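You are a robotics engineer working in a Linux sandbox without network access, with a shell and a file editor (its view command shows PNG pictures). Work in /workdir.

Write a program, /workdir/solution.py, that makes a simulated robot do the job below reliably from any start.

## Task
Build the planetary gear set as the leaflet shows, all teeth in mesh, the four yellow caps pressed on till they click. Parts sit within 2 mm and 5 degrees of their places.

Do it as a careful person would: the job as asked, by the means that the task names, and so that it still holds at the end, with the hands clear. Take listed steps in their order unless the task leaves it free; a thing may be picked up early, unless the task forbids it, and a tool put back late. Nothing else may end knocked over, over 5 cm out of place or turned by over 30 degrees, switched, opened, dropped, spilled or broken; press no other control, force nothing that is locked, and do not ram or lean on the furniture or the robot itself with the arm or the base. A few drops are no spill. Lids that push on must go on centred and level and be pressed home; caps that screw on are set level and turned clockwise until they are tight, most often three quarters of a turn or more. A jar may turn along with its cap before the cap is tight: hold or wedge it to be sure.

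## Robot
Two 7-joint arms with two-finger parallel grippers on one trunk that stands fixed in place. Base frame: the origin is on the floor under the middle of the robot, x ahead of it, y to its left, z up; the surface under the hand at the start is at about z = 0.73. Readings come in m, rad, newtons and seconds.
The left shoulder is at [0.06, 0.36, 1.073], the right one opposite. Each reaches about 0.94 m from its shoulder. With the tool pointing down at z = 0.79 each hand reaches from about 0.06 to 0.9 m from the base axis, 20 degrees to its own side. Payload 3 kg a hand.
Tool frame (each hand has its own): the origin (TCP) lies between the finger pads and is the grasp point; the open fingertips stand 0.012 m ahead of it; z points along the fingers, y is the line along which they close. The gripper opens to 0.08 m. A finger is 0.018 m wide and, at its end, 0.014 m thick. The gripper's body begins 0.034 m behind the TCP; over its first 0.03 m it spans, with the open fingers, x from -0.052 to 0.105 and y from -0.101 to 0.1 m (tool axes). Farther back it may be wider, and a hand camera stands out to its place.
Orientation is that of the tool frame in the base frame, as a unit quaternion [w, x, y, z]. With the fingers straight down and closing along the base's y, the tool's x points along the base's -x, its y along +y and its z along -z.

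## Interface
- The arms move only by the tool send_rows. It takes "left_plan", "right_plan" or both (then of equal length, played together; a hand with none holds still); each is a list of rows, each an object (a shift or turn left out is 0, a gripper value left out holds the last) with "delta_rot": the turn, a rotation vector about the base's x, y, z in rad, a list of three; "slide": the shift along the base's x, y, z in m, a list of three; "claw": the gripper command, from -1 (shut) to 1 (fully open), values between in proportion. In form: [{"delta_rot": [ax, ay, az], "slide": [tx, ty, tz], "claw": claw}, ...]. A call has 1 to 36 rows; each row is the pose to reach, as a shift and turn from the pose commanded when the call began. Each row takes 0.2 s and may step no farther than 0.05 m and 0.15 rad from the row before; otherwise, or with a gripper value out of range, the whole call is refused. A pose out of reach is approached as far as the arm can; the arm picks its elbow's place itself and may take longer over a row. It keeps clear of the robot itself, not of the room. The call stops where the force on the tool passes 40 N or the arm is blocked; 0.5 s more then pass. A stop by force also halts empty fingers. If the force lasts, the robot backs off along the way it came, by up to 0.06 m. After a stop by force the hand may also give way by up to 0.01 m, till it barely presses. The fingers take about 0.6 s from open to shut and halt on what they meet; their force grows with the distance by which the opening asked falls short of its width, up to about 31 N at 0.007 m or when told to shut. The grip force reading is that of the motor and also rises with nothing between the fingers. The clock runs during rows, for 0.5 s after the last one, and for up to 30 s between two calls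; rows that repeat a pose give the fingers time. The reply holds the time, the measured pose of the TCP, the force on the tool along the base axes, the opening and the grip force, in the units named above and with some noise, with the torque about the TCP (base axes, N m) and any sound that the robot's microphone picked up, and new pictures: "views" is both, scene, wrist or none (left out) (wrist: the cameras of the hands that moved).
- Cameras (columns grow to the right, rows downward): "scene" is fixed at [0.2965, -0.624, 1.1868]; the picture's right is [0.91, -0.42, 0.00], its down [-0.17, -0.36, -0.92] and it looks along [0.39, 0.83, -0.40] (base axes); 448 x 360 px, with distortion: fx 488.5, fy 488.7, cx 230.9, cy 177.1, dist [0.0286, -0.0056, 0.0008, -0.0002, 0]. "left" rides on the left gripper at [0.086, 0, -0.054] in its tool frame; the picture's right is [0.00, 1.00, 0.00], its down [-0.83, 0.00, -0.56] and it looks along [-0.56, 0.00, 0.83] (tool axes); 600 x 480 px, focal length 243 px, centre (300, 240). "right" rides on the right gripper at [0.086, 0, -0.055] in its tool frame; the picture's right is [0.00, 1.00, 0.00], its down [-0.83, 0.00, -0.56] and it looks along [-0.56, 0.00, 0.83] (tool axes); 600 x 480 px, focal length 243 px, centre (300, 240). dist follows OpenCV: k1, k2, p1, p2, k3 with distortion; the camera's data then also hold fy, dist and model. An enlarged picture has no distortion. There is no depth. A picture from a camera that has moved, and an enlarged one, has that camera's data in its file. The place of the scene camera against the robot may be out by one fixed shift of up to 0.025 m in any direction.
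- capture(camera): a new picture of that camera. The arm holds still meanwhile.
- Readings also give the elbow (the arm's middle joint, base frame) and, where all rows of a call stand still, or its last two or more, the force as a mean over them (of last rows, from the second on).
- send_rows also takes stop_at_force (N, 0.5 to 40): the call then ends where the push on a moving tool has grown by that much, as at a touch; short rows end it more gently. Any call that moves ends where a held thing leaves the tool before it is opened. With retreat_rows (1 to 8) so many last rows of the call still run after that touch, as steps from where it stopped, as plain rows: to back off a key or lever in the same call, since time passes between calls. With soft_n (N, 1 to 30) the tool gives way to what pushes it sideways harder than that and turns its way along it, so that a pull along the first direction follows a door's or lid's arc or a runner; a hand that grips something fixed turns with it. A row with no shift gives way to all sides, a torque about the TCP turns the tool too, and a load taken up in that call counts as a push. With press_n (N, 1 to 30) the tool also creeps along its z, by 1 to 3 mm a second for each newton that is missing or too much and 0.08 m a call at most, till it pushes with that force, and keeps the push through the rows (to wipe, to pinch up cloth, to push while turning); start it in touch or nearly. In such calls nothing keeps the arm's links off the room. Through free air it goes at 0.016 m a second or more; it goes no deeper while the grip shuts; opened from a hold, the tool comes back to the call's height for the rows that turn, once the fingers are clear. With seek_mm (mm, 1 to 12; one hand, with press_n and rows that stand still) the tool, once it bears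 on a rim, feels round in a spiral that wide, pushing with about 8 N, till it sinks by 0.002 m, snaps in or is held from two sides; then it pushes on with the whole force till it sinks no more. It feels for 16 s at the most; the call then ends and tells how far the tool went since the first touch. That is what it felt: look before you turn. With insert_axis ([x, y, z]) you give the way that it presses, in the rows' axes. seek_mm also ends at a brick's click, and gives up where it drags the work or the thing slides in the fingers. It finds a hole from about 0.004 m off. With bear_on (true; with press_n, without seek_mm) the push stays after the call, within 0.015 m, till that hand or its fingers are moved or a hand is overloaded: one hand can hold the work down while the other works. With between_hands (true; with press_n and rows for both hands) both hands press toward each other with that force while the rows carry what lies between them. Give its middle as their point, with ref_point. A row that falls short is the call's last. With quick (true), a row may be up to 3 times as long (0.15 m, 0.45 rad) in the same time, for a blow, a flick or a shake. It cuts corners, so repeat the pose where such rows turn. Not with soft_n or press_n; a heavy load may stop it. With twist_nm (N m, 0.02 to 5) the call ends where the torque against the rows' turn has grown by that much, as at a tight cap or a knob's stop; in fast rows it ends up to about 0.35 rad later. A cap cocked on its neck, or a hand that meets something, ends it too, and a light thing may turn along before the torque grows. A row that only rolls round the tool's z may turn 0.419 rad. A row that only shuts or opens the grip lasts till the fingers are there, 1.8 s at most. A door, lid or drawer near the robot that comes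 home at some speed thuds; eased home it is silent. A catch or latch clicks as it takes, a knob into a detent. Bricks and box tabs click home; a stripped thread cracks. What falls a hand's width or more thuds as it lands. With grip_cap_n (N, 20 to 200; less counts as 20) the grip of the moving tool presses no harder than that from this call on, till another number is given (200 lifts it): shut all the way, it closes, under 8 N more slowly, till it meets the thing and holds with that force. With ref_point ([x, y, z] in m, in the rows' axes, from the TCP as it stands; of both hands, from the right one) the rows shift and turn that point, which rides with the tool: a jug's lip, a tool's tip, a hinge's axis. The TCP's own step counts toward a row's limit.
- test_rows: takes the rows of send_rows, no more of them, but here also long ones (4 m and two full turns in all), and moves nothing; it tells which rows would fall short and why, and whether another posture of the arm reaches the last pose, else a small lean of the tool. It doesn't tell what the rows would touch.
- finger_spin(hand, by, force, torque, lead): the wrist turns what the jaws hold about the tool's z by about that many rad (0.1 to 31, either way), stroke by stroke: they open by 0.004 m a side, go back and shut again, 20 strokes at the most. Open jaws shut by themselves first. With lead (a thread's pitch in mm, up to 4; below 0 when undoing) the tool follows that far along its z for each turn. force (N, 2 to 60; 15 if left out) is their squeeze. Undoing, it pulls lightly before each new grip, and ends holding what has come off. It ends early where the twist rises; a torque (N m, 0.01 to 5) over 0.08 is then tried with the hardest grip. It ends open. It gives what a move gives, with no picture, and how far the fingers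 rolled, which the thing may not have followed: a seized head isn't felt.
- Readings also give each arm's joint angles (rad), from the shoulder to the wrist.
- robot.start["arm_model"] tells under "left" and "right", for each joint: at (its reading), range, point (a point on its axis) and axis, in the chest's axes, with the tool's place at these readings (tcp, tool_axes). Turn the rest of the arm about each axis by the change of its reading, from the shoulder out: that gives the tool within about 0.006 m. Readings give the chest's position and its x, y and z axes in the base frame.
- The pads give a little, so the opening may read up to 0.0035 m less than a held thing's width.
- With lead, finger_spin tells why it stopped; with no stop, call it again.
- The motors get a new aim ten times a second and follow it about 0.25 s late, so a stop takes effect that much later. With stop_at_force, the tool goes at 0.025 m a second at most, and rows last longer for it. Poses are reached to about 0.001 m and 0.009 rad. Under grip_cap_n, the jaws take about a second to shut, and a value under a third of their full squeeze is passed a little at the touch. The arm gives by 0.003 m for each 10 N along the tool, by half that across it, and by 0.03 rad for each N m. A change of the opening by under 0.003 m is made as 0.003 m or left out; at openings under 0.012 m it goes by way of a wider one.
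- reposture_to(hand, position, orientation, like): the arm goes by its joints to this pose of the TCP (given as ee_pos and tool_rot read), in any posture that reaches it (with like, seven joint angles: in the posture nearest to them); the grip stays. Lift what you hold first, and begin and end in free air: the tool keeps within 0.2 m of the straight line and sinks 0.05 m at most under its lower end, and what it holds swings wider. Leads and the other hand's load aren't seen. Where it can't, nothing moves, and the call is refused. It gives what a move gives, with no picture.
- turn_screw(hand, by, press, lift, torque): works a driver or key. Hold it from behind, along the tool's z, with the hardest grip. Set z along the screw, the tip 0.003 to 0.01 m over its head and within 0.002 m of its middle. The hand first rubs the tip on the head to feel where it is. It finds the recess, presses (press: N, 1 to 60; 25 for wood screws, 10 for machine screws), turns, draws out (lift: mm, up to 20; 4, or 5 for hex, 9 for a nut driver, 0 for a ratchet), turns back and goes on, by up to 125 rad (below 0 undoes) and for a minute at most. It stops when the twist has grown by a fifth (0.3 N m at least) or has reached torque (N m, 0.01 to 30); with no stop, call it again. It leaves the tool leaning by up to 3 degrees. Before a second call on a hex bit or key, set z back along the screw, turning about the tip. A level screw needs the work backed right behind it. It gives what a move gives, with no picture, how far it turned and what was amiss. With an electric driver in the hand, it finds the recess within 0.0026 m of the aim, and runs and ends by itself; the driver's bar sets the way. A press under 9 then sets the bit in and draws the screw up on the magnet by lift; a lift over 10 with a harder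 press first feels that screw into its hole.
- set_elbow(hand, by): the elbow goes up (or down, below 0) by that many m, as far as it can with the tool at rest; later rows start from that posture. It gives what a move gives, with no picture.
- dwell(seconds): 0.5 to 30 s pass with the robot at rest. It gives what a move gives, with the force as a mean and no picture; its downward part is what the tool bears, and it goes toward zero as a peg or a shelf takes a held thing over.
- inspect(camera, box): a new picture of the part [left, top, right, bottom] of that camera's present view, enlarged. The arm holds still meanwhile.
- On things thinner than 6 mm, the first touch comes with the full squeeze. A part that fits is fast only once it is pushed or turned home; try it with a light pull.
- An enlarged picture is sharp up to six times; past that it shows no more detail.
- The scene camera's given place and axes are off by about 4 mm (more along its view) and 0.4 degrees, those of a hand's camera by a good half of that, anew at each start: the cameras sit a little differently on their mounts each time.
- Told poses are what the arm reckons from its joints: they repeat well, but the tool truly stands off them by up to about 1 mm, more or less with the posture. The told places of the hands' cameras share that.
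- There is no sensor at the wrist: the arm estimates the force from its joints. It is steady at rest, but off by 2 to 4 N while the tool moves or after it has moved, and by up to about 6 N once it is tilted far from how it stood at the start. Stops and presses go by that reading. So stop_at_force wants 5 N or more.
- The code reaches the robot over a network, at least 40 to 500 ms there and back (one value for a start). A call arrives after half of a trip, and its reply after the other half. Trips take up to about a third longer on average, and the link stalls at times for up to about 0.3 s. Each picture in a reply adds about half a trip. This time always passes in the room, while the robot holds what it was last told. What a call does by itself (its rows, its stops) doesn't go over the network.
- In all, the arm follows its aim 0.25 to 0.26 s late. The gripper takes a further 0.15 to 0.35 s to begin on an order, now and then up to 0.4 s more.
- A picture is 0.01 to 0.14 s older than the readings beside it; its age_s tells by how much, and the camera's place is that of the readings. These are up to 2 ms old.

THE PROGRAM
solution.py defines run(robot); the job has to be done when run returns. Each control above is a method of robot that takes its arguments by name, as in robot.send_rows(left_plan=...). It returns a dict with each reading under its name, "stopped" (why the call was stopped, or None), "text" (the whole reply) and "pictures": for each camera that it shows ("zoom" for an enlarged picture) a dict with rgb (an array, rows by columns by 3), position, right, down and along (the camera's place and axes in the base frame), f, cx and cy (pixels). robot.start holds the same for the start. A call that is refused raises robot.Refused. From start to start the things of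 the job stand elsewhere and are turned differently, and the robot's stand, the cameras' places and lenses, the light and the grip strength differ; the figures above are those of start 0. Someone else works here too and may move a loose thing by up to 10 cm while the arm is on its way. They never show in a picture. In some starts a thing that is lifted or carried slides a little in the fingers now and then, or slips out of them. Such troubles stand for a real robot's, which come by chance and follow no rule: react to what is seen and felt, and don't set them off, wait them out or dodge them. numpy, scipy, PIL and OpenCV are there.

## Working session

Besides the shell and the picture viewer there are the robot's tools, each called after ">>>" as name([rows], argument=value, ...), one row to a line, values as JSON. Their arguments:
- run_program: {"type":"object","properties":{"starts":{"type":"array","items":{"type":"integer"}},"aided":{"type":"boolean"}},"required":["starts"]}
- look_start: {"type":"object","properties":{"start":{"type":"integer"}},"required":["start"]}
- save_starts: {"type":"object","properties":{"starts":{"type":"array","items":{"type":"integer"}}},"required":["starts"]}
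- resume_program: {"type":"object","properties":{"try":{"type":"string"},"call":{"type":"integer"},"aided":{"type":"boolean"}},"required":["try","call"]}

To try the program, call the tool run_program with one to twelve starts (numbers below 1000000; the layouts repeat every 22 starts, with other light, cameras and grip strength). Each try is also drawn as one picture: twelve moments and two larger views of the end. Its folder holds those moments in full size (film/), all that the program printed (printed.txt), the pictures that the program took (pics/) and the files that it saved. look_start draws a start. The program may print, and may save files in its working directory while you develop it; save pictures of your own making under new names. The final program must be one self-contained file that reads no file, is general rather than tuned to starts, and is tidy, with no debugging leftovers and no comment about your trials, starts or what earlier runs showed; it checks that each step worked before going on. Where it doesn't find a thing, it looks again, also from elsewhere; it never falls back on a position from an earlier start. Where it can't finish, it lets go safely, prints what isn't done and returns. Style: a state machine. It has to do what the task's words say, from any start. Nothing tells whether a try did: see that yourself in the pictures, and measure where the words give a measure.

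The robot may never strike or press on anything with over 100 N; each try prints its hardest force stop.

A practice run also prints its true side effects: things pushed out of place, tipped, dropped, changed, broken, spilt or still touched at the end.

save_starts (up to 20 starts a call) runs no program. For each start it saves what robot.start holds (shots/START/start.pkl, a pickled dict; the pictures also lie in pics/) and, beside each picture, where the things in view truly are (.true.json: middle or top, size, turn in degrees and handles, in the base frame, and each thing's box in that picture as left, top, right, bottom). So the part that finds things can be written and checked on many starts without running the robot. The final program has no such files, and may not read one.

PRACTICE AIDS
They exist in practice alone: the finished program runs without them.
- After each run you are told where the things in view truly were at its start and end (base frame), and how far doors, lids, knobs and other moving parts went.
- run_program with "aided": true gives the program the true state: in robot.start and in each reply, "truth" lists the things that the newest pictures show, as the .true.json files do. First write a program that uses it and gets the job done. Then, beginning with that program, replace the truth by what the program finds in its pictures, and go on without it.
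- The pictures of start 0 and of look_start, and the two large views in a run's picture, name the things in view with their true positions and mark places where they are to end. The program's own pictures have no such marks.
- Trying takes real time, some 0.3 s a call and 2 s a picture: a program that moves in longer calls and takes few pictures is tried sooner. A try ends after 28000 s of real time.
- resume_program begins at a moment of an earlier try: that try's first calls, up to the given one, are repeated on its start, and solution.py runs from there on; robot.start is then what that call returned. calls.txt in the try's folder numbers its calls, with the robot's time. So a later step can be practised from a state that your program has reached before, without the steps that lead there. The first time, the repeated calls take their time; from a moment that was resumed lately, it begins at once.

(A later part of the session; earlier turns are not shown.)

```bash
cd /workdir; sed -n 720,800p runs/036_start92/log.txt | cut -c1-240; echo ...; sed -n 1330,1440p runs/036_start92/log.txt | cut -c1-240
```

```text
 #543 r t847 p [ 840.1 -350.9  837.6] e [0.6 0.6 1.1] 0.1 F [1.1, 0.8, -0.1] gap 80.0/0N el -23/-333 j 0.1,1.1,-0.2   
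   examine [ 835.79 -298.53  745.19] cap [(0.75, 0, np.float64(0.2))]
   v158 cap q 0.75 n 82 at [ 833.8 -299.6  745.7] tilt 0.3 examine hover 0.2 support 1.04
 #546 r t851 p [ 812.5 -171.9  841.2] e [-0.5  0.2  0.2] 0.4 F [-1.2, 1.8, -1.0] gap 80.0/0N el -2/-282 j 0.3,1.0,-0.0   
   examine [ 761.59 -158.73  745.46] cap [(0.8, 0, np.float64(0.2))]
   v159 cap q 0.80 n 80 at [ 761.  -159.3  745.7] tilt 0.1 examine hover 0.2 support 1.11
 #549 r t858 p [822.4 -99.5 829.7] e [ 0.2 -0.4  0. ] 0.1 F [-0.5, -0.4, 0.5] gap 80.0/0N el 26/-262 j 0.2,1.1,0.2   
   examine [ 874.82 -153.98  736.07] cap [(0.68, 96, np.float64(2.7)), (0.46, 91, np.float64(4.7))]
   v160 cap q 0.68 n 95 at [ 873.8 -157.3  738.5] tilt 95.9 examine hover 0.6 support 0.95
 #552 r t864 p [797.5 -35.7 893.3] e [-1.2 -1.  -1.1] 0.5 F [-0.3, 0.3, 0.3] gap 80.0/0N el -3/-210 j 0.5,1.1,-0.1   
 #553 r t867 p [790.4 -13.9 915.3] e [-0.3  0.5  0.4] 0.4 F [0.3, -1.1, 0.3] gap 80.0/0N el -5/-199 j 0.6,1.2,-0.2   
   examine [ 874.82 -153.98  736.07] cap [(0.71, 90, np.float64(-0.6)), (0.71, 90, np.float64(-0.7)), (0.71, 90, np.float64(-0.8))]
   v161 cap q 0.71 n 99 at [ 873.8 -157.1  737.2] tilt 90.3 examine hover -0.3 support 0.98
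 #555 r t872 p [ 380.1 -360.6 1029.3] e [ 0.1 -0.6 -0.7] 0.2 F [2.1, 0.2, 0.3] gap 80.0/0N el 83/-442 j 0.4,-0.7,-0.4   
 #557 l t877 p [795.7 106.2 880.4] e [ 0.7 -0.9 -0.8] 0.4 F [-0.7, -0.5, -0.6] gap 79.6/0N el 29/287 j 0.2,1.0,0.3   
   examine [752.67  74.02 797.08] cap [(0.69, 7, np.float64(0.8)), (0.78, 0, np.float64(2.8))]
   v162 cap q 0.78 n 81 at [754.4  73.6 791.9] tilt 0.2 examine hover 0.6 support 1.09
stock [('pilot', [833, 341, 743], 32), ('cap', [834, -300, 746], 0), ('cap', [761, -159, 746], 0), ('cap', [874, -157, 737], 90), ('cap', [754, 74, 792], 0)] missing []
== choose None None call 558 t 877.1 rt 1265
 #559 l t885 p [ 380.   359.4 1030.1] e [ 0.  -0.6  0.1] 0.4 F [0.4, 0.0, -0.8] gap 79.6/0N el -53/307 j -0.2,-0.7,0.2   
   elbow raised, now 49
 #562 r t891 p [ 829.2 -300.4  783.9] e [-0.8 -0.4 -0.2] 0.3 F [0.5, -0.4, -0.5] gap 80.0/0N el -21/-316 j 0.2,1.1,-0.1   
   plan right cost 2.7 direct True tilt 0 pitch 5 held [-2.5   0.   15.18] lean 5 roll 0 twist -0 gap 22.0
== take cap 2 call 562 t 891.2 rt 1279
 #563 r t894 p [ 830.5 -300.   783.7] e [ 1.3  0.4 -0.2] 0.1 F [1.2, 0.8, -0.6] gap 22.1/0N el -19/-317 j 0.2,1.1,-0.1   
   v163 cap q 0.77 n 97 at [ 834.  -299.5  745.7] tilt 0.5 pregrasp shift [ 0.22  0.09 -0.07]
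 #565 r t895 p [ 829.3 -300.3  775. ] e [-0.9 -0.4  0.9] 0.3 F [0.1, 0.1, -0.2] gap 22.1/0N el -20/-315 j 0.2,1.1,-0.1   
 #566 r t897 p [ 830.2 -299.1  753.1] e [ 0.   0.7 -1. ] 0.1 F [1.7, 0.6, 0.2] gap 22.1/0N el -19/-316 j 0.2,1.1,-0.1 stop_at_force  
 #567 r t898 p [ 830.2 -299.1  753.2] e [0.  0.  0.1] 0.0 F [0.9, 0.9, 0.2] gap 14.3/29N el -19/-316 j 0.2,1.1,-0.1   
 #568 r t900 p [ 829.5 -299.3  773.4] e [-0.7 -0.2  0.2] 0.0 F [1.0, -0.1, 0.5] gap 14.3/29N el -19/-316 j 0.2,1.1,-0.1   
   v164 cap q 0.60 n 86 at [ 833.4 -298.3  766. ] tilt 1.0 held moved [-0.6   1.5  -0.08] 0.7
== carry cap 2 call 569 t 899.6 rt 1290
 #571 r t904 p [752.3  73.8 828.9] e [ 0.1 -0.1 -0.2] 0.2 F [-0.6, 0.7, 0.5] gap 14.3/29N el -9/-174 j 0.7,1.3,-0.2   
== line_up cap 2 call 571 t 903.6 rt 1297
   v165 cap q 0.57 n 86 at [756.2  74.1 820.8] tilt 0.5 held moved [ 0.28  0.02 -0.15] 0.5
   v165 carrier q 0.48 n 590 at [726.2  79.6 770.3] tilt 0.0 carrier moved [-0.08 -0.15  0.26] -0.07
   off [ 0.64  0.23 17.06] askew 0.5 phase -67
 #573 r t906 p [751.6  73.5 813.9] e [-0.4 -0.2  2.4] 0.4 F [-0.8, -1.5, 4.5] gap 14.3/29N el -7/-176 j 0.7,1.3,-0.2   
   v166 cap q 0.49 n 86 at [756.   73.4 806.3] tilt 0.1 held moved [ 0.01  0.   -0.  ] 0.1
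   v166 carrier q 0.48 n 603 at [726.4  79.3 770.2] tilt 0.0 carrier moved [ 0.22 -0.27 -0.09] 0.08
   off [ 0.16 -0.27  2.64] askew 0.4 phase -67
 #575 r t908 p [752.1  73.8 813.8] e [-0.   0.3  2.4] 0.2 F [-3.5, -1.0, 7.9] gap 14.3/29N el -7/-176 j 0.6,1.3,-0.2   
   v167 cap q 0.48 n 86 at [756.3  74.1 806.3] tilt 0.1 held moved [-0.06  0.    0.03] 0.1
   v167 carrier q 0.48 n 605 at [726.3  79.6 770.2] tilt 0.0 carrier moved [-0.13  0.31  0.01] -0.04
   off [0.55 0.18 2.58] askew 0.1 phase -67
 #577 r t911 p [752.   73.8 812.9] e [-0.1  0.   1.5] 0.5 F [-2.8, -2.8, 9.3] gap 14.3/29N el -8/-175 j 0.7,1.3,-0.2   ['heard: snap']
   v168 cap q 0.46 n 86 at [756.2  74.1 805.2] tilt 0.3 held moved [0.06 0.01 0.01] 0.4
   v168 carrier q 0.48 n 588 at [726.3  79.5 770.1] tilt 0.0 carrier moved [ 0.02 -0.1  -0.09] 0.01
   off [0.43 0.3  1.6 ] askew 0.4 phase -67
== insert cap 2 call 578 t 911.0 rt 1335
 #579 r t914 p [752.5  74.3 812.9] e [ 0.6  0.6 11.1] 0.4 F [0.5, 0.4, 0.7] gap 14.3/29N el -8/-175 j 0.7,1.3,-0.2 stop_at_force STOP row 4 (right hand): the force on the tool changed by as much as was asked; the commanded  
   above seat 13.2 [ 0.53  0.7  13.12]
 #580 r t915 p [751.7  74.4 813. ] e [-0.8  0.1  1.7] 0.3 F [-0.9, 0.1, 3.3] gap 14.3/29N el -7/-175 j 0.7,1.3,-0.2   
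== line_up cap 2 call 580 t 914.8 rt 1351
   v169 cap q 0.47 n 86 at [755.3  74.6 805.5] tilt 0.7 held moved [-0.39  0.    0.18] 0.6
   v169 carrier q 0.48 n 586 at [726.1  79.4 770.2] tilt 0.0 carrier moved [-0.19 -0.07  0.13] -0.04
   off [-0.34  0.9   1.79] askew 0.8 phase 17
 #582 r t917 p [751.6  74.5 812.9] e [-0.4  1.   1.7] 0.4 F [-0.4, -0.3, 6.1] gap 14.3/29N el -9/-174 j 0.7,1.3,-0.2   
   v170 cap q 0.47 n 86 at [755.4  74.8 805.4] tilt 0.2 held moved [-0.11  0.01  0.05] 0.1
   v170 carrier q 0.48 n 582 at [726.4  79.6 770.1] tilt 0.0 carrier moved [ 0.27  0.17 -0.08] -0.01
   off [-0.46  0.95  1.79] askew 0.3 phase 19
 #584 r t919 p [751.7  74.4 812.9] e [-0.7  0.7  1.9] 0.3 F [-1.6, 1.0, 7.8] gap 14.3/29N el -9/-174 j 0.7,1.3,-0.2   
   v171 cap q 0.46 n 86 at [755.3  74.8 805.3] tilt 0.3 held moved [0.   0.01 0.01] 0.0
   v171 carrier q 0.48 n 582 at [726.2  79.6 769.9] tilt 0.0 carrier moved [-0.19 -0.01 -0.2 ] -0.01
   off [-0.33  0.96  1.82] askew 0.3 phase 19
 #586 r t922 p [752.1  74.3 812.9] e [-0.1  0.6  2.1] 0.5 F [-2.9, 1.9, 9.0] gap 14.3/29N el -9/-173 j 0.7,1.3,-0.2   
   v172 cap q 0.44 n 86 at [756.7  74.5 805. ] tilt 0.3 held moved [ 0.6  -0.14 -0.27] 0.2
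   v172 carrier q 0.48 n 580 at [726.5  79.6 769.9] tilt 0.0 carrier moved [ 0.35  0.03 -0.04] 0.04
   off [0.74 0.6  1.57] askew 0.3 phase 18
 #588 r t924 p [752.2  74.1 812.6] e [0.3 0.3 1.5] 0.3 F [0.4, 2.9, 11.1] gap 14.3/29N el -10/-173 j 0.7,1.3,-0.2   
== insert cap 2 call 588 t 924.0 rt 1396
 #589 r t926 p [752.2  74.  812.6] e [ 0.3  0.2 11. ] 0.4 F [0.4, 0.4, 1.4] gap 14.3/29N el -10/-173 j 0.7,1.3,-0.2 stop_at_force STOP row 4 (right hand): the force on the tool changed by as much as was asked; the commanded  
   above seat 13.1 [ 0.35  0.22 13.05]
 #590 r t926 p [753.   74.3 812.7] e [0.8 0.3 1.6] 0.2 F [0.9, -0.8, 2.5] gap 14.3/29N el -9/-173 j 0.7,1.3,-0.2   
== line_up cap 2 call 590 t 926.4 rt 1406
   v173 cap q 0.49 n 85 at [756.9  74.7 805.5] tilt 1.1 held moved [-0.99  0.19  0.45] 1.4
   v173 carrier q 0.49 n 583 at [726.3  79.6 770.1] tilt 0.0 carrier moved [-0.24 -0.03  0.19] 0.02
   off [1.04 0.83 1.87] askew 1.1 phase 18
 #592 r t928 p [752.2  74.4 812.5] e [-0.1  0.7  1.8] 0.2 F [-0.5, 1.2, 7.8] gap 14.3/29N el -12/-170 j 0.7,1.3,-0.2   
   v174 cap q 0.46 n 85 at [756.7  74.3 805.2] tilt 0.3 held moved [ 0.39 -0.06 -0.16] 0.3
   v174 carrier q 0.49 n 574 at [726.5  79.4 770. ] tilt 0.0 carrier moved [ 0.24 -0.17 -0.12] -0.04
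...
 #997 l t1512 p [750.4  74.4 800.9] e [-0.1  0.3 -0.3] 0.3 F [0.9, 0.1, 1.6] gap 22.3/0N el -2/241 j 0.4,1.0,-0.0 stop_at_force  
 #998 l t1513 p [750.5  74.8 801.1] e [0.1 0.4 0.2] 0.0 F [1.5, 2.9, 0.8] gap 13.9/29N el -1/242 j 0.4,1.0,-0.0   
 #999 l t1514 p [750.6  73.8 826.1] e [ 0.1 -1.   0.3] 0.0 F [0.1, -0.6, 0.0] gap 13.9/29N el -1/244 j 0.4,0.9,-0.0   ['heard: pop']
   v291 cap q 0.64 n 81 at [753.6  72.5 817. ] tilt 0.2 held moved [ 0.21 -0.24 -0.31] 0.8
== carry cap 2 call 1000 t 1514.1 rt 2628
 #1002 l t1516 p [753.   75.2 830.6] e [ 0.3 -0.  -0.6] 0.4 F [-0.7, 0.0, -0.8] gap 13.9/29N el -1/244 j 0.4,0.9,-0.0   
== line_up cap 2 call 1002 t 1515.6 rt 2630
   v292 cap q 0.68 n 81 at [756.4  74.  821.6] tilt 0.3 held moved [ 0.24  0.01 -0.13] 0.2
   v292 carrier q 0.61 n 654 at [724.3  79.3 770.4] tilt 0.0 carrier moved [-2.04 -0.1  -0.36] -0.24
   off [ 2.65  0.56 17.77] askew 0.3 phase 16
 #1004 l t1518 p [750.   75.2 812.4] e [-0.5  0.2 -0.5] 0.4 F [-0.9, -0.9, 2.2] gap 13.9/28N el -1/243 j 0.4,0.9,-0.0   
   v293 cap q 0.65 n 81 at [753.2  73.9 804. ] tilt 0.3 held moved [-0.23  0.05  0.12] 0.2
   v293 carrier q 0.58 n 661 at [724.4  79.4 770.2] tilt 0.0 carrier moved [ 0.14  0.07 -0.2 ] -0.03
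   off [-0.6   0.36  0.3 ] askew 0.3 phase 16
 #1006 l t1520 p [751.   74.7 812.7] e [ 0.2 -0.4  0.1] 0.5 F [-1.1, -0.9, 2.1] gap 13.9/29N el -0/244 j 0.4,1.0,0.0   
   v294 cap q 0.63 n 82 at [754.2  73.5 804.1] tilt 0.6 held moved [-0.11  0.01  0.06] 0.1
   v294 carrier q 0.58 n 674 at [724.5  79.3 770.1] tilt 0.0 carrier moved [ 0.08 -0.09 -0.02] 0.01
   off [0.23 0.01 0.45] askew 0.6 phase 16
== insert cap 2 call 1007 t 1519.5 rt 2640
 #1008 l t1522 p [750.6  74.5 802.5] e [-0.4 -0.5 -0.5] 0.4 F [0.0, 0.3, 0.2] gap 13.9/29N el -1/242 j 0.4,1.0,-0.0 stop_at_force  
   above seat 1.5 [-0.36 -0.41  1.47]
 #1009 l t1524 p [750.7  74.9 801.1] e [-0.3 -0.1  9.1] 0.4 F [-7.8, 2.2, 15.9] gap 13.9/29N el -0/243 j 0.4,1.0,-0.0 stop_at_force  ['heard: snap']
 #1010 l t1526 p [750.7  74.8 801.1] e [ 0.  -0.1  0. ] 0.3 F [0.6, -1.3, 0.1] gap 19.9/0N el -0/243 j 0.4,1.0,0.0   
 #1011 l t1529 p [750.6  74.6 842.1] e [-0.1 -0.2 -8.5] 0.0 F [0.1, 0.5, 0.8] gap 19.9/0N el -1/246 j 0.4,0.9,0.0   
== check cap 2 call 1011 t 1528.8 rt 2668
   v295 carrier q 0.61 n 711 at [724.3  79.5 770.1] tilt 0.0 carrier moved [-0.21  0.24 -0.02] -0.01
   v295 cap q 0.71 n 51 at [753.2  73.8 793. ] tilt 0.4 seat off [-0.57  0.11  0.84] height 0.15
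PRINT The cap is in place.
== choose cap 2 call 1012 t 1528.8 rt 2669
 #1013 l t1534 p [ 379.9  359.9 1029.1] e [-0.1 -0.1 -0.9] 0.3 F [1.2, -1.0, 1.4] gap 19.9/0N el 32/392 j 0.1,-0.7,-0.1   
 #1015 r t1539 p [ 869.2 -155.9  778. ] e [0.2 0.1 0.3] 0.5 F [-1.0, -0.1, -0.5] gap 80.0/0N el -2/-280 j 0.3,1.2,-0.0   
   plan right cost 9.2 direct False tilt 95 pitch 90 held [ 0.  -6.5 10. ] lean 20 roll -5 twist 18 gap 20.0
== take cap 3 call 1015 t 1539.0 rt 2677
 #1016 r t1541 p [ 869.1 -155.6  778.3] e [-0.1  0.3  0.3] 0.2 F [-1.2, 0.8, -1.1] gap 20.4/0N el -1/-280 j 0.3,1.2,-0.0   
   v296 cap q 0.54 n 95 at [ 872.8 -157.2  738.3] tilt 92.8 pregrasp shift [-0.9   0.03 -0.2 ]
 #1018 r t1542 p [ 867.3 -157.4  766.6] e [-1.2 -0.6 -0.9] 0.1 F [-0.5, 0.6, 1.2] gap 20.4/0N el -2/-281 j 0.2,1.2,-0.0   
 #1019 r t1544 p [ 869.4 -158.1  748.5] e [-0.   0.2  0.9] 0.2 F [0.4, 0.2, 1.0] gap 20.4/0N el -2/-281 j 0.2,1.3,0.0 stop_at_force  
 #1020 r t1546 p [ 869.4 -158.1  748.5] e [0. 0. 0.] 0.0 F [0.2, 0.6, 0.8] gap 12.6/28N el -2/-281 j 0.2,1.3,0.0   
 #1021 r t1547 p [ 869.4 -157.9  768.1] e [ 0.   0.2 -0.4] 0.0 F [0.2, 0.7, 0.1] gap 12.6/29N el -1/-282 j 0.2,1.2,0.0   
   v297 cap q 0.50 n 82 at [ 872.8 -156.5  758.4] tilt 93.2 held moved [-0.66 -0.81  0.63] 0.5
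== set_down cap 3 call 1022 t 1546.8 rt 2688
 #1024 r t1552 p [429.6 -75.9 762.6] e [-1.7 -1.3 -0.1] 0.4 F [-0.3, 2.5, -0.1] gap 12.4/30N el 1/-233 j 0.6,0.4,0.0   
   v298 cap q 0.57 n 70 at [429.2 -75.7 752.8] tilt 90.4 held moved [ 0.28 -0.06  0.21] 4.6
   park tilt 90 rise 0.0 above 15.3
 #1026 r t1554 p [430.6 -75.3 748.2] e [-0.2  0.   0.5] 0.2 F [0.5, 0.3, 1.5] gap 12.4/28N el 1/-227 j 0.6,0.5,0.0 stop_at_force  
 #1027 r t1556 p [430.5 -75.4 747.7] e [-0.1 -0.1 -0.5] 0.0 F [-0.6, 0.5, 1.1] gap 22.5/0N el 2/-227 j 0.6,0.5,0.0   
 #1028 r t1557 p [430.2 -75.4 787.3] e [-0.3  0.  -0.4] 0.0 F [-1.2, 0.4, 1.2] gap 22.5/0N el 1/-245 j 0.6,0.4,0.0   
== locate cap 3 call 1028 t 1557.4 rt 2704
 #1030 r t1559 p [471.9 -43.3 832.1] e [0.5 0.5 0.1] 0.3 F [-0.1, 1.6, 0.1] gap 22.5/0N el -1/-247 j 0.7,0.3,-0.0   
   examine [428.99 -75.73 738.08] cap [(0.67, 94, np.float64(0.9))]
   v299 cap q 0.67 n 95 at [429.  -77.  738.3] tilt 93.9 examine hover 0.6 support 0.94
 #1033 r t1563 p [420.8 -69.4 802.2] e [-0.8 -0.6 -0.3] 0.2 F [-0.3, 1.8, 0.3] gap 22.5/0N el -34/-223 j 1.0,0.3,-0.3   
   examine [428.99 -75.73 738.08] cap [(0.79, 91, np.float64(-0.1)), (0.78, 91, np.float64(-0.1))]
   v300 cap q 0.79 n 98 at [428.8 -76.5 737.3] tilt 90.5 examine hover -0.1 support 1.09
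== choose cap 3 call 1034 t 1563.2 rt 2712
 #1036 r t1566 p [427.9 -75.2 777.9] e [-0.4  0.9  0.7] 0.1 F [-0.2, 0.4, -0.8] gap 22.5/0N el -120/-129 j 1.6,0.6,-0.8   
   plan right cost 4.3 direct False tilt 91 pitch 65 held [-2.17  0.   11.91] lean 26 roll -0 twist -83 gap 22.0
== take cap 3 call 1036 t 1566.5 rt 2715
 #1037 r t1568 p [428.2 -75.7 777.8] e [ 0.3 -0.5 -0.1] 0.2 F [-0.5, 0.7, -1.4] gap 22.5/0N el -120/-129 j 1.6,0.6,-0.8   
   v301 cap q 0.82 n 100 at [428.9 -76.6 737.7] tilt 90.1 pregrasp shift [ 0.18 -0.16  0.4 ]
 #1039 r t1569 p [428.3 -76.6 766.8] e [-0.2 -0.4 -0.8] 0.2 F [-1.8, 1.6, 0.3] gap 22.5/0N el -128/-119 j 1.6,0.6,-0.8   
 #1040 r t1571 p [428.3 -76.  747.9] e [-0.2  0.2  0.3] 0.6 F [-1.4, 0.8, 0.1] gap 22.5/0N el -128/-109 j 1.6,0.7,-0.7 stop_at_force  
 #1041 r t1572 p [428.3 -76.  748. ] e [0.  0.  0.1] 0.0 F [-1.5, 0.8, 0.1] gap 14.3/29N el -128/-109 j 1.6,0.7,-0.7   
 #1042 r t1574 p [428.1 -76.5 767.5] e [-0.2 -0.5 -0.5] 0.2 F [-1.2, -0.1, -1.6] gap 14.3/29N el -128/-119 j 1.6,0.6,-0.8   
   v302 cap q 0.71 n 72 at [429.5 -76.1 760.1] tilt 90.3 held moved [ 2.54 -1.62  0.24] 0.2
== set_down cap 3 call 1043 t 1573.7 rt 2724
   elbow raised, now -87
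 #1046 r t1582 p [430.6 -68.5 760.2] e [-0.1  0.1 -0.6] 0.2 F [0.3, -0.5, 2.3] gap 14.3/29N el -10/-163 j 0.9,0.6,-0.1   
   v303 cap q 0.84 n 72 at [431.7 -75.3 757.6] tilt 24.7 held moved [-0.11 -0.01 -0.  ] 0.4
   park tilt 25 rise 3.1 above 18.6
 #1048 r t1584 p [430.6 -68.  745.8] e [-1.7  0.8 -0. ] 0.2 F [-1.5, -2.3, 1.3] gap 14.3/28N el -10/-158 j 0.9,0.7,-0.1 stop_at_force  
 #1049 r t1586 p [431.4 -68.5 745.7] e [ 0.8 -0.5 -0.1] 0.0 F [-1.0, -1.8, 2.0] gap 24.3/0N el -9/-158 j 0.9,0.7,-0.1   
 #1050 r t1587 p [430.5 -68.4 785.2] e [-0.9  0.1 -0.5] 0.0 F [-1.8, -1.8, 0.4] gap 24.3/0N el -8/-174 j 0.9,0.6,-0.1   
== locate cap 3 call 1050 t 1587.2 rt 2743
 #1052 r t1590 p [451.4 -25.8 832.8] e [ 0.7 -0.2  0.8] 0.3 F [0.4, 0.9, -0.5] gap 24.3/0N el 3/-246 j 0.7,0.3,0.0   
   examine [430.   -74.49 742.11] cap [(0.83, 0, np.float64(-0.0))]
   v304 cap q 0.83 n 80 at [432.  -71.9 736.5] tilt 0.1 examine hover -0.0 support 1.15
== choose cap 3 call 1053 t 1590.3 rt 2747
 #1054 r t1597 p [ 378.6 -359.6 1029.1] e [-1.4  0.4 -0.9] 0.2 F [1.1, 1.6, 1.1] gap 24.3/0N el 50/-410 j 0.2,-0.7,-0.2   
 #1056 l t1601 p [433.7 -74.7 775.9] e [-0.2 -0.5  0.7] 0.6 F [-1.4, -0.7, 0.2] gap 19.9/0N el 27/193 j 0.7,0.6,0.1   
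   plan left cost 1.3 direct True tilt 0 pitch 0 held [ 3.   0.  15.2] lean -0 roll 0 twist 0 gap 22.0
== take cap 3 call 1056 t 1600.9 rt 2757
 #1057 l t1602 p [433.6 -74.6 776.1] e [-0.1  0.1  0.2] 0.2 F [-1.4, -0.3, -0.1] gap 22.9/0N el 28/194 j 0.7,0.6,0.1   
   v305 cap q 0.79 n 100 at [429.8 -72.2 736.5] tilt 0.6 pregrasp shift [-2.12 -0.28 -0.03]
 #1059 l t1604 p [432.  -74.2 764.6] e [ 0.2  0.3 -0.5] 0.4 F [0.7, -2.5, 0.2] gap 22.9/0N el 29/191 j 0.7,0.6,0.1   
 #1060 l t1606 p [432.4 -74.3 745.2] e [0.6 0.2 0.1] 0.4 F [-0.4, -0.3, 1.5] gap 22.9/0N el 29/184 j 0.7,0.7,0.1 stop_at_force  
 #1061 l t1607 p [432.5 -74.9 745.3] e [ 0.1 -0.6  0.1] 0.5 F [0.1, -1.8, 1.8] gap 13.9/29N el 28/182 j 0.7,0.7,0.1   
 #1062 l t1608 p [431.7 -75.  765. ] e [-0.8 -0.1 -0.3] 0.0 F [0.4, -1.3, -0.7] gap 13.9/29N el 28/190 j 0.7,0.6,0.1   
   v306 cap q 0.61 n 79 at [429.2 -72.9 756.3] tilt 0.7 held moved [-0.12 -0.64 -0.06] 0.3
== carry cap 3 call 1063 t 1608.5 rt 2767
 #1065 l t1613 p [730.4 106.  831.2] e [0.3 0.4 0.6] 0.4 F [0.1, -0.8, 1.7] gap 13.9/29N el 47/304 j 0.1,0.8,0.3   
== line_up cap 3 call 1065 t 1612.6 rt 2773
   v307 cap q 0.56 n 79 at [730.  108.6 822.4] tilt 0.6 held moved [ 0.08 -0.04 -0.04] 0.5
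   v307 carrier q 0.57 n 587 at [723.9  79.8 770.5] tilt 0.0 carrier moved [-0.4   0.28  0.36] 0.18
   off [ 0.34 -0.73 18.45] askew 0.7 phase 41
 #1067 l t1615 p [730.1 106.7 812.3] e [ 0.5  0.8 -0.7] 0.3 F [-0.6, -1.9, 1.4] gap 13.9/29N el 47/302 j 0.1,0.9,0.3   
   v308 cap q 0.55 n 79 at [730.  109.6 803.2] tilt 0.4 held moved [ 0.12 -0.02 -0.11] 0.3
   v308 carrier q 0.59 n 485 at [724.1  80.  769.9] tilt 0.0 carrier moved [ 0.2   0.19 -0.56] 0.13
   off [ 0.24  0.1  -0.23] askew 0.4 phase 40
== insert cap 3 call 1068 t 1614.7 rt 2779
 #1069 l t1617 p [730.  106.6 803. ] e [ 0.2  0.4 -0. ] 0.3 F [0.1, -1.5, 1.9] gap 13.9/29N el 47/301 j 0.1,0.9,0.3 stop_at_force  
   above seat 2.0 [0.25 0.42 2.  ]
 #1070 l t1620 p [729.9 106.5 801. ] e [0.1 0.3 9. ] 0.3 F [-8.7, 1.3, 18.1] gap 13.9/29N el 47/300 j 0.1,0.9,0.3 stop_at_force  ['heard: snap']
 #1071 l t1622 p [729.9 106.5 801. ] e [0. 0. 0.] 0.2 F [-0.8, -1.4, 1.0] gap 19.9/0N el 47/301 j 0.1,0.9,0.3   
 #1072 l t1624 p [729.7 106.1 841.2] e [-0.2 -0.4 -9.3] 0.0 F [0.1, -0.9, -0.4] gap 19.9/0N el 47/304 j 0.1,0.8,0.3   
== check cap 3 call 1072 t 1624.4 rt 2803
   v309 carrier q 0.59 n 850 at [724.   79.8 770.4] tilt 0.0 carrier moved [-0.1  -0.15  0.45] -0.15
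   v309 cap q 0.69 n 51 at [730.  109.9 793.3] tilt 0.5 seat off [0.34 0.61 0.91] height 0.07
PRINT The cap is in place.
== choose cap 3 call 1073 t 1624.4 rt 2804
== search cap 1 call 1073 t 1624.4 rt 2804
```

```bash
cd /workdir; cat src/55_plan.py; cat src/60_arm.py
```

```text
# ---------------------------------------------------------------- planning how to take and set down a part

SEATING_PLAY, PARKING_PLAY = 2.5 * MM, 4.5 * MM   # how far each finger draws back to let go


def parking_leans(kind):
    """The pitches at which the tool can put a part on the table; a plate on edge keeps the hand well above it."""
    return rad(np.arange(-85, 61, 5) if kind is PLATE else np.arange(-50, 31, 5))


def remaining_tilt(kind, held, leans):
    """The tilt that a held part has when the tool is pitched by each of the leans."""
    upward = -np.sin(leans) * held.axis[0] - np.cos(leans) * held.axis[2]
    return np.arccos(np.clip(np.abs(upward) if kind.two_sided else upward, -1, 1))


def tilt_cost(kind, tilt):
    """What remains to be done for a part that is let go at this tilt: it tips upright, lies down or stays."""
    if kind is PLATE:
        return np.interp(deg(tilt), [0, 15, 60, 72, 80], [0, 0.2, 1, 2, 8])
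    return np.interp(deg(tilt), [0, 15, 28, 45, 75, 90, 105, 120, 135, 180], [0, 0.2, 1, 4, 4, 4, 4.4, 5.5, 8, 8])


class Hold:
    """One way to pinch a part: its pose in the tool's frame, its width there, and the widest that the fingers pass."""

    GRIP, RELEASE = 0.0, 1   # the opening that is asked for to hold the part, and which way it changes to let go

    def __init__(self, kind, pose, width, widest, cost, period=0.0):
        self.pose, self.width, self.widest, self.cost = pose, width, widest, cost
        self.period = period   # the turn about the part's axis after which it can be had again; 0: any
        self.parking_cost = 3.5 + tilt_cost(kind, remaining_tilt(kind, pose, parking_leans(kind))).min()

    def opening(self, play, passing=True):
        """An opening with this play on each side: of all that the fingers pass, or just of what they hold."""
        return max((self.widest if passing else self.width) + 2 * play, 12.5 * MM)

    def reads_as(self, gap):
        return -3.6 * MM < gap - self.width < 2 * MM

    def is_empty(self, gap):
        return abs(gap - self.GRIP) < 2.5 * MM

    def loosened(self, gap, wanted):
        """The wanted opening, or one that surely frees the part if that is too near the present one."""
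        return gap + self.RELEASE * max(self.RELEASE * (wanted - gap), 4 * MM)


class SpreadHold(Hold):
    """The backs of the fingers press outward in a part's bore, so that a heavy ring hangs from its middle."""

    GRIP, RELEASE = WIDE_OPEN, -1

    def opening(self, play, passing=True):
        return self.width - 2 * (play + 2 * MM)


class AskewHold(Hold):
    """The pads pinch a part across opposite rims, and it may turn between them."""

    def reads_as(self, gap):
        return not self.is_empty(gap) and gap < self.width + 2 * MM


def holds_by_band(kind, band):
    length = band.high - band.low
    pad = lattice(span(-10.5, 10.5, 3), [0], span(-10, 13.5, 3)) * MM
    steepest = 85 if kind is PLATE else 140 if kind.two_sided else 180
    for pitch, across, depth in lattice(np.arange(-175, 181, 5), [-6, -3, 0, 3, 6], np.arange(2, 13, 1.5)):
        R = turn([0, rad(pitch), 0]) @ DOWN
        pose = Pose([across * MM, 0, depth * MM] - R[:, 2] * (band.low + band.high) / 2, R)
        x, _, z = pose(np.outer(np.linspace(band.low, band.high, 21), UP)).T
        contact = length * np.mean((np.abs(x) < 8 * MM) & (z > -5 * MM) & (z < 11.5 * MM))
        x, _, z = pose.local(pad).T
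        on_wider_piece = band.radius < 0.9 * kind.radius and np.any((z > 0) & (z < band.low) & (abs(x) < kind.radius))
        if contact > min(0.6 * length, 4.5 * MM) and not on_wider_piece and abs(pitch) <= steepest:
            widest = kind.radius if abs(pitch) > 35 and steepest == 180 else band.radius
            cost = band.cost + 2 * max(0, 1 - contact / min(length, 11 * MM)) + 0.4 * (across / 6) ** 2
            yield Hold(kind, pose, 2 * band.radius, 2 * widest, cost)


def holds_by_ends(kind):
    shallowest = max(12, kind.bands[0].radius / MM + 5)
    for sign, across, depth in lattice([-1, 1], [-8, -4, 0, 4, 8], np.arange(4, shallowest + 0.1, 2)):
        pose = kind.with_middle(np.array([across, 0, depth]) * MM, turn([sign * np.pi / 2, 0, 0]))
        yield Hold(kind, pose, kind.height, kind.height, 0.5 + (across / 8) ** 2 + (max(depth - 5, 0) / 6) ** 2)


def holds_by_arm():
    """For a plate that lies upside down: the pads pinch the end of an arm, so that it can be turned over."""
    for sign, pitch, depth in lattice([-1, 1], np.arange(100, 201, 5), [4, 7, 10]):
        R = turn([0, sign * rad(pitch), 0]) @ DOWN
        end = np.array([-28.5 * sign, 0, 2.4]) * MM
        yield Hold(PLATE, Pose(UP * depth * MM - R @ end, R), 17 * MM, 17 * MM, depth / 10, PLATE.period)


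def holds_in_ring():
    """The fingertips end just over the teeth, inside the collar."""
    for pitch, short in lattice(rad(np.arange(-20, 21, 5)), [0, 3]):
        R = turn([0, pitch, 0]) @ DOWN
        depth = (7.5 + short + 9 * abs(np.sin(pitch))) * MM
        yield SpreadHold(RING, Pose(UP * depth - R[:, 2] * 24 * MM, R), 70 * MM, 70 * MM, 0.3 * short + 4 * abs(pitch))


@functools.lru_cache(maxsize=None)
def holds_of(kind):
    if kind is RING:
        return list(holds_in_ring())
    holds = [hold for band in kind.bands for hold in holds_by_band(kind, band)]
    return holds + list(holds_by_arm() if kind is PLATE else holds_by_ends(kind))


@functools.lru_cache(maxsize=None)
def askew_holds_of(kind):
    """Holds that are only good for taking a part out of a tight place."""
    holds = []
    for skew, pitch, across, depth in lattice(span(-80, 80, 10), np.arange(0, 360, 7.5), [-6, 0, 6], [4, 7, 10]):
        pose = kind.with_middle(np.array([across, 0, depth]) * MM, turn([0, rad(pitch), 0]) @ turn([rad(skew), 0, 0]))
        points = pose(kind.outline)
        x, y, z = points[np.argsort(points[:, 1])[[0, -1]]].T
        width, offset = round(np.ptp(y), 4), np.hypot(np.ptp(x), np.ptp(z))
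        if np.all((np.abs(x) < 8.5 * MM) & (z > -5 * MM) & (z < 11.5 * MM)) and offset < 0.7 * width < 42 * MM:
            holds.append(AskewHold(kind, pose.shifted([0, -y.mean(), 0]), width, width, 2 * offset / width))
    return holds


def tools_around(target, spins, held):
    """Tool poses (origins, axes) that put a held part at the target, for each spin about the part's axis."""
    R = target.R @ turn(np.outer(spins, UP)) @ held.R.T
    return target.p - R @ held.p, R


def way_in(R):
    """The direction, as nearly upward as may be, from which open fingers come without touching the part."""
    closing = R[..., 1]
    return unit(UP - closing * closing[..., 2:])


def crowding(relief, p, R, gap, approach=()):
    """How far hand poses must rise to be clear of the relief, and a cost for how close they come to it."""
    fingers = finger_points(gap)
    rise = np.maximum(0.8 * MM - relief.clearance(p, R, fingers, 1 * MM),
                      1.5 * MM - relief.clearance(p, R, BODY, 4 * MM)).clip(0)
    cost = np.full(len(p), np.inf)
    near = rise < 7 * MM
    p, R = p[near] + np.outer(rise[near], UP), R[near]
    close = relief.clearance(p, R, fingers, 2 * MM)
    cost[near] = (0.3 * (close < 2 * MM) + 0.5 * (close < 0) + 0.3 * (relief.clearance(p, R, fingers, 5 * MM) < 0)
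                  + 0.5 * (relief.clearance(p, R, BODY, 12 * MM) < 0))
    for back in approach:
        cost[near] += np.where(relief.clearance(p + back * way_in(R), R, fingers, 1 * MM) < 0.8 * MM, np.inf, 0)
    return rise, cost


@dataclasses.dataclass
class Option:
    """A pose for one hand, with its opening and what it costs."""
    cost: float
    side: str
    tool: Pose
    gap: float = WIDE_OPEN
    rise: float = 0.0       # how far above the pose the hand has to let go
    hold: Hold = None
    spin: float = 0.0
    direct: bool = False    # whether a grasp leads straight on to the part's seat

    def resembles(self, other):
        return (self.side == other.side and np.trace(self.tool.R.T @ other.tool.R) > 2.85
                and np.linalg.norm(self.tool.p - other.tool.p) < 0.1)


def ranked(cost, side, p, R, gap=WIDE_OPEN, rise=None):
    return [Option(cost[i], side, Pose(p[i], R[i]), gap, 0.0 if rise is None else rise[i])
            for i in np.argsort(cost) if np.isfinite(cost[i])]


def grasp_options(side, part, holds, relief):
    """All the ways in which this hand can get one of the holds on the part where it lies."""
    kind, target = part.kind, part.pose
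    if kind is PLATE:
        spins = rad(np.arange(0, 360, 15))
    else:
        level = np.cross(UP, target.axis) if np.sin(target.tilt) > 0.035 else np.cross(UP, target.p - SHOULDERS[side])
        spins = rad(np.arange(0, 360, 10)) + np.arctan2(-level @ target.R[:, 0], level @ target.R[:, 1])
    used, found = [], []
    for hold in holds:
        p, R = tools_around(target, spins, hold.pose)
        fits = (R[:, 2, 0] > -np.sin(rad(36))) & (R[:, 2, 2] < -np.cos(rad(53))) & (np.abs(R[:, 2, 1]) < 0.4)
        if hold.period:
            fits &= np.abs(wrap(spins, hold.period)) < rad(1)
        used += [hold] * fits.sum()
        found.append((spins[fits], p[fits], R[fits]))
    if not used:
        return []
    spin, p, R = (np.concatenate(column) for column in zip(*found))
    cost = posture_cost(side, p, R) + [hold.cost for hold in used] + 8 * R[:, 2, 1] ** 2 + 0.6 * R[:, 2, 0] ** 2
    options = []
    for play, extra in ((3.5 * MM, 0), (2 * MM, 0.6)):
        gaps = np.array([hold.opening(play) for hold in used])
        for gap in np.unique(gaps):
            index = np.flatnonzero((gaps == gap) & np.isfinite(cost))
            index = index[relief.clearance(p[index], R[index], finger_points(gap)[::7], 1 * MM) > 0]
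            rise, crowded = crowding(relief, p[index], R[index], gap, (6 * MM, 15 * MM))
            clear = (rise == 0) & np.isfinite(crowded)
            options += [Option(cost[i] + extra + c, side, Pose(p[i], R[i]), gap, hold=used[i], spin=spin[i])
                        for i, c in zip(index[clear], crowded[clear])]
    return options


def seating_options(side, kind, held, gap, seat, relief):
    """All the ways in which this hand can put the held part on its seat and open to the gap, the best first."""
    pitch = np.arccos(np.clip(-held.axis[2], -1, 1))
    if pitch > rad(27):
        return []
    spins = rad(np.arange(0, 360, 7.5)) - np.arctan2(held.R[1, 0], held.R[1, 1])
    p, R = tools_around(seat, np.arange(4) * np.pi / 2 if kind is PLATE else spins, held)
    rise, crowded = crowding(relief, p, R, gap)
    cost = posture_cost(side, p, R) + crowded + (1 if kind is CAP else 0.15) * rise / MM + (pitch / rad(13)) ** 2
    return ranked(np.where((rise > 1.5 * MM) & (kind is CAP), np.inf, cost), side, p, R, gap, rise)


def parking_options(side, kind, held, gap, spot, relief):
    """All the ways in which this hand can put the held part down at the spot, the best first."""
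    leans = parking_leans(kind)
    fine = span(leans[0], leans[-1], rad(1))
    leans = np.unique([*leans, fine[np.argmin(remaining_tilt(kind, held, fine))]])
    lean, yaw = lattice(leans, rad(np.arange(0, 360, 15))).T
    R = tool_axes(yaw, lean)
    p = spot - R @ kind.middle(held)
    p[:, 2] = spot[2] - (held(kind.outline) @ R[:, 2].T).min(axis=0)
    rise, crowded = crowding(relief, p, R, gap)
    cost = (posture_cost(side, p, R) + crowded + 0.4 * rise / MM + 0.3 * lean ** 2
            + tilt_cost(kind, remaining_tilt(kind, held, lean)))
    return ranked(cost, side, p, R, gap, rise)


def plans_for(part, holds, seat, relief):
    """Grasps of the part. Each leads on to the seat, or else to the table for a better grasp."""
    plans = []
    for side in SHOULDERS:
        seating_cost = {}
        for grasp in grasp_options(side, part, holds, relief):
            hold, spin = grasp.hold, round(grasp.spin % (np.pi / 2), 3) if part.kind is PLATE else 0.0
            if (hold, spin) not in seating_cost:
                held, gap = hold.pose @ Pose(R=turn(UP * -spin)), hold.opening(SEATING_PLAY, passing=False)
                seatings = seating_options(side, part.kind, held, gap, seat.shifted(-UP * 0.7 * MM), relief)
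                seating_cost[hold, spin] = seatings[0].cost if seatings else np.inf
            grasp.direct = seating_cost[hold, spin] < hold.parking_cost
            grasp.cost += min(seating_cost[hold, spin], hold.parking_cost)
            plans.append(grasp)
    return plans


def view_options(arm, point, distance, relief, yaws=None, pitches=(-15, 0, 15, 30), angles=(12, 25, 38), avoid=()):
    """Poses from which the hand's camera sees the point steeply, from about the distance and not as in `avoid`."""
    if yaws is None:
        yaws = bearing_of(arm.side, point) + rad(np.arange(-120, 121, 30))
    yaw, pitch, angle, factor = lattice(yaws, rad(pitches), rad(angles), [1, 1.2, 1.45, 1.75, 2.1]).T
    R = tool_axes(yaw, pitch)
    ray = R[:, :, 2] * np.cos(angle)[:, None] - R[:, :, 0] * np.sin(angle)[:, None]
    p = point - ray * (distance * factor)[:, None] - R @ arm.mount.p
    cost = (posture_cost(arm.side, p, R) + ((pitch + angle) / rad(40)) ** 2 + 3 * np.log(factor) + pitch ** 2
            + 0.1 * np.abs(wrap(yaw - lean_and_yaw(arm.pose.R)[1])))
    for earlier in avoid:
        cost += 3 * np.exp(-np.sum((ray - unit(point - earlier)) ** 2, axis=1) / 0.15)
    cost[relief.clearance(p, R, arm.hand_points(WIDE_OPEN), 10 * MM) < 15 * MM] = np.inf
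    return ranked(cost, arm.side, p, R)


# ---------------------------------------------------------------- one arm with its camera

class Trouble(Exception):
    """A move did not go as planned."""


def camera_pose(picture):
    u, _, vt = np.linalg.svd(np.array([picture['right'], picture['down'], picture['along']]).T)
    return Pose(picture['position'], u @ vt)


class Arm:
    FREE_ROWS = 300   # rows of the picture that the fingers never reach
    CLIMB = 0.02      # how far the hand rises or sinks in a row while it travels
    CEILING = 1.1     # and the highest that it goes

    def __init__(self, robot, side):
        self.robot, self.side = robot, side
        self.read(robot.start)
        picture = robot.start['pictures'][side]
        self.f, self.size = picture['f'], np.array(picture['rgb'].shape[1::-1])
        self.mount = self.pose.inv() @ camera_pose(picture)
        self.correction = Pose()      # the camera's true place in its told frame
        self.table_chroma = None
        self.load = None              # points of a held part, in the tool's frame
        self.clicked = False          # set when a move is heard to snap something home
        self.rest = Pose([0.38, SHOULDERS[side][1], 1.03], DOWN)

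    def call(self, control, **arguments):
        try:
            return getattr(self.robot, control)(**arguments)
        except self.robot.Refused as refusal:
            raise Trouble('%s was refused: %s' % (control, refusal)) from refusal

    def read(self, reply):
        w, x, y, z = reply[self.side + '_tool_rot']
        self.pose = Pose(reply[self.side + '_ee_pos'], Rotation.from_quat([x, y, z, w]).as_matrix())
        self.gap, self.squeeze = reply[self.side + '_finger_gap'], reply[self.side + '_finger_force']
        self.elbow = np.array(reply[self.side + '_elbow'])

    def elbow_swing(self):
        """How far the elbow stands outward of the upright plane through shoulder and wrist."""
        shoulder = SHOULDERS[self.side]
        outward = unit(np.cross(UP, self.pose.p - WRIST * self.pose.axis - shoulder)) * np.sign(shoulder[1])
        return (self.elbow - shoulder) @ outward

    def mind_elbow(self):
        """Raises an elbow that has drifted sideways, where it could meet a wall or a shelf."""
        if abs(self.elbow_swing()) > 0.07:
            self.read(self.call('set_elbow', hand=self.side, by=0.1))
            log('   elbow raised, now %.0f' % (self.elbow_swing() * 1e3))  #dev

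    def hand_points(self, gap):
        return np.vstack([finger_points(gap), BODY] + ([] if self.load is None else [self.load]))

    def rows(self, poses, gap=None):
        claw = {} if gap is None else {'claw': float(np.clip(2 * gap / WIDE_OPEN - 1, -1, 1))}
        rows, spin = [], np.zeros(3)
        for pose in poses:
            short_way = rotvec(pose.R @ self.pose.R.T)
            long_way = short_way - 2 * np.pi * unit(short_way)
            spin = min(short_way, long_way, key=lambda way: np.linalg.norm(way - spin))
            rows.append({'slide': (pose.p - self.pose.p).tolist(), 'delta_rot': spin.tolist(), **claw})
        return {self.side + '_plan': rows}

    def move(self, *poses, pace=0.03, gap=None, **options):
        """Goes straight from pose to pose, `pace` metres to a row. Returns the last reply."""
        poses = list(poses)
        while poses:
            steps, last = [], self.pose
            while poses and len(steps) < 36 and np.linalg.norm(rotvec(last.R @ self.pose.R.T)) < 2.5:
                shift, spin = poses[0].p - last.p, rotvec(poses[0].R @ last.R.T)
                count = np.ceil(max(np.linalg.norm(shift) / pace, np.linalg.norm(spin) / min(0.14, 12 * pace)))
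                last = poses.pop(0) if count <= 1 else Pose(last.p + shift / count, turn(spin / count) @ last.R)
                steps.append(last)
            reply = self.call('send_rows', **self.rows(steps, gap), **options)
            self.read(reply)
            self.clicked |= 'snap' in reply['text']
            log_move(self, steps[-1], reply, options)  #dev
            if reply['stopped'] or np.linalg.norm(self.pose.p - steps[-1].p) > 0.03:
                break
        return reply

    def set_gap(self, gap):
        self.move(self.pose, gap=gap)

    def rise(self, by, direction=UP):
        self.move(self.pose.shifted(by * direction), pace=0.01)

    def route(self, goal, relief):
        """Poses that lead to the goal, climbing where the relief asks for it; None if there is no way."""
        ends = (self.pose, goal)
        leans = np.array([lean_and_yaw(end.R)[0] for end in ends])
        yaws = [wrist_turn(self.side, end.p, end.R) + bearing_of(self.side, end.p) for end in ends]
        turning = abs(yaws[1] - yaws[0]) + np.linalg.norm(leans[1] - leans[0])
        count = 1 + int(max(np.linalg.norm(goal.p - self.pose.p) / 0.03, turning / 0.12))
        share = np.linspace(0, 1, 4 * count + 1)
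        p = self.pose.p + np.outer(share, goal.p - self.pose.p)
        R = turn(leans[0] + np.outer(share, leans[1] - leans[0])) @ tool_axes(yaws[0] + share * (yaws[1] - yaws[0]))
        needed = p[:, 2] + 12 * MM - relief.clearance(p, R, self.hand_points(self.gap), 8 * MM)
        needed[np.logical_and.accumulate(needed > self.CEILING)] = self.pose.p[2]   # no wall is where the hand is
        rows_apart = count * np.abs(share[:, None] - share)
        level = np.max(needed - self.CLIMB * np.maximum(rows_apart - 1.5, 0), axis=1)
        if level.max() > self.CEILING:
            return None
        p[:, 2] = np.maximum(p[:, 2], level)
        poses = [Pose(*place) for place in zip(p[::4], R[::4])]
        up = poses[:1] * 2 if level[0] > self.pose.p[2] else []
        down = poses[-1:] + [goal] if level[-1] > goal.p[2] else []
        return up + poses[1:] + down

    def can_follow(self, poses):
        poses = poses[::-(1 + len(poses) // 36)][::-1]
        text = self.call('test_rows', **self.rows(poses))['text']
        if 'short' in text: log('   test', text[:200])  #dev
        return 'short' not in text

    def follow(self, poses, gap=None):
        """Travels through free air, and raises Trouble if something is in the way."""
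        self.mind_elbow()
        reply = self.move(*poses, pace=0.04, gap=gap)
        if not reply['stopped'] and np.linalg.norm(self.pose.p - poses[-1].p) > 3 * MM:
            reply = self.move(poses[-1])
        if reply['stopped']:
            raise Trouble(reply['stopped'])

    def picture(self, left, top, height):
        box = [int(left), int(top), int(left + height * 5 // 4), int(top + height)]
        picture = self.call('inspect', camera=self.side, box=box)['pictures']['zoom']
        view = View(picture['rgb'], picture['f'], (picture['cx'] - 0.5, picture['cy'] - 0.5), camera_pose(picture),
                    self.correction, self.table_chroma)
        self.pose = view.told @ self.mount.inv()
        view.tool, view.gap = self.pose, self.gap
        log_view(self, view)  #dev
        return view

    def look(self, point, radius):
        """An enlarged picture of all within the radius of the point."""
        seen = (self.pose @ self.mount @ self.correction).local(point)
        half = np.clip(self.f * radius * np.linalg.norm(seen) / seen[2] ** 2, 40, self.size[1] / 2) // 4 * 4
        corner = self.size / 2 + self.f * seen[:2] / seen[2] - [1.25 * half, half]
        return self.picture(*np.clip(corner, 0, self.size - [2.5 * half, 2 * half]), 2 * half)

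    def look_wide(self, full=False):
        """A picture of what lies in front of the fingers: enlarged, or at the camera's full width."""
        if not full:
            return self.picture((self.size[0] - 1.25 * self.FREE_ROWS) / 2, 0, self.FREE_ROWS)
        view = self.picture(0, 0, self.size[1])
        view.rgb = view.rgb[:self.FREE_ROWS]
        return view
```

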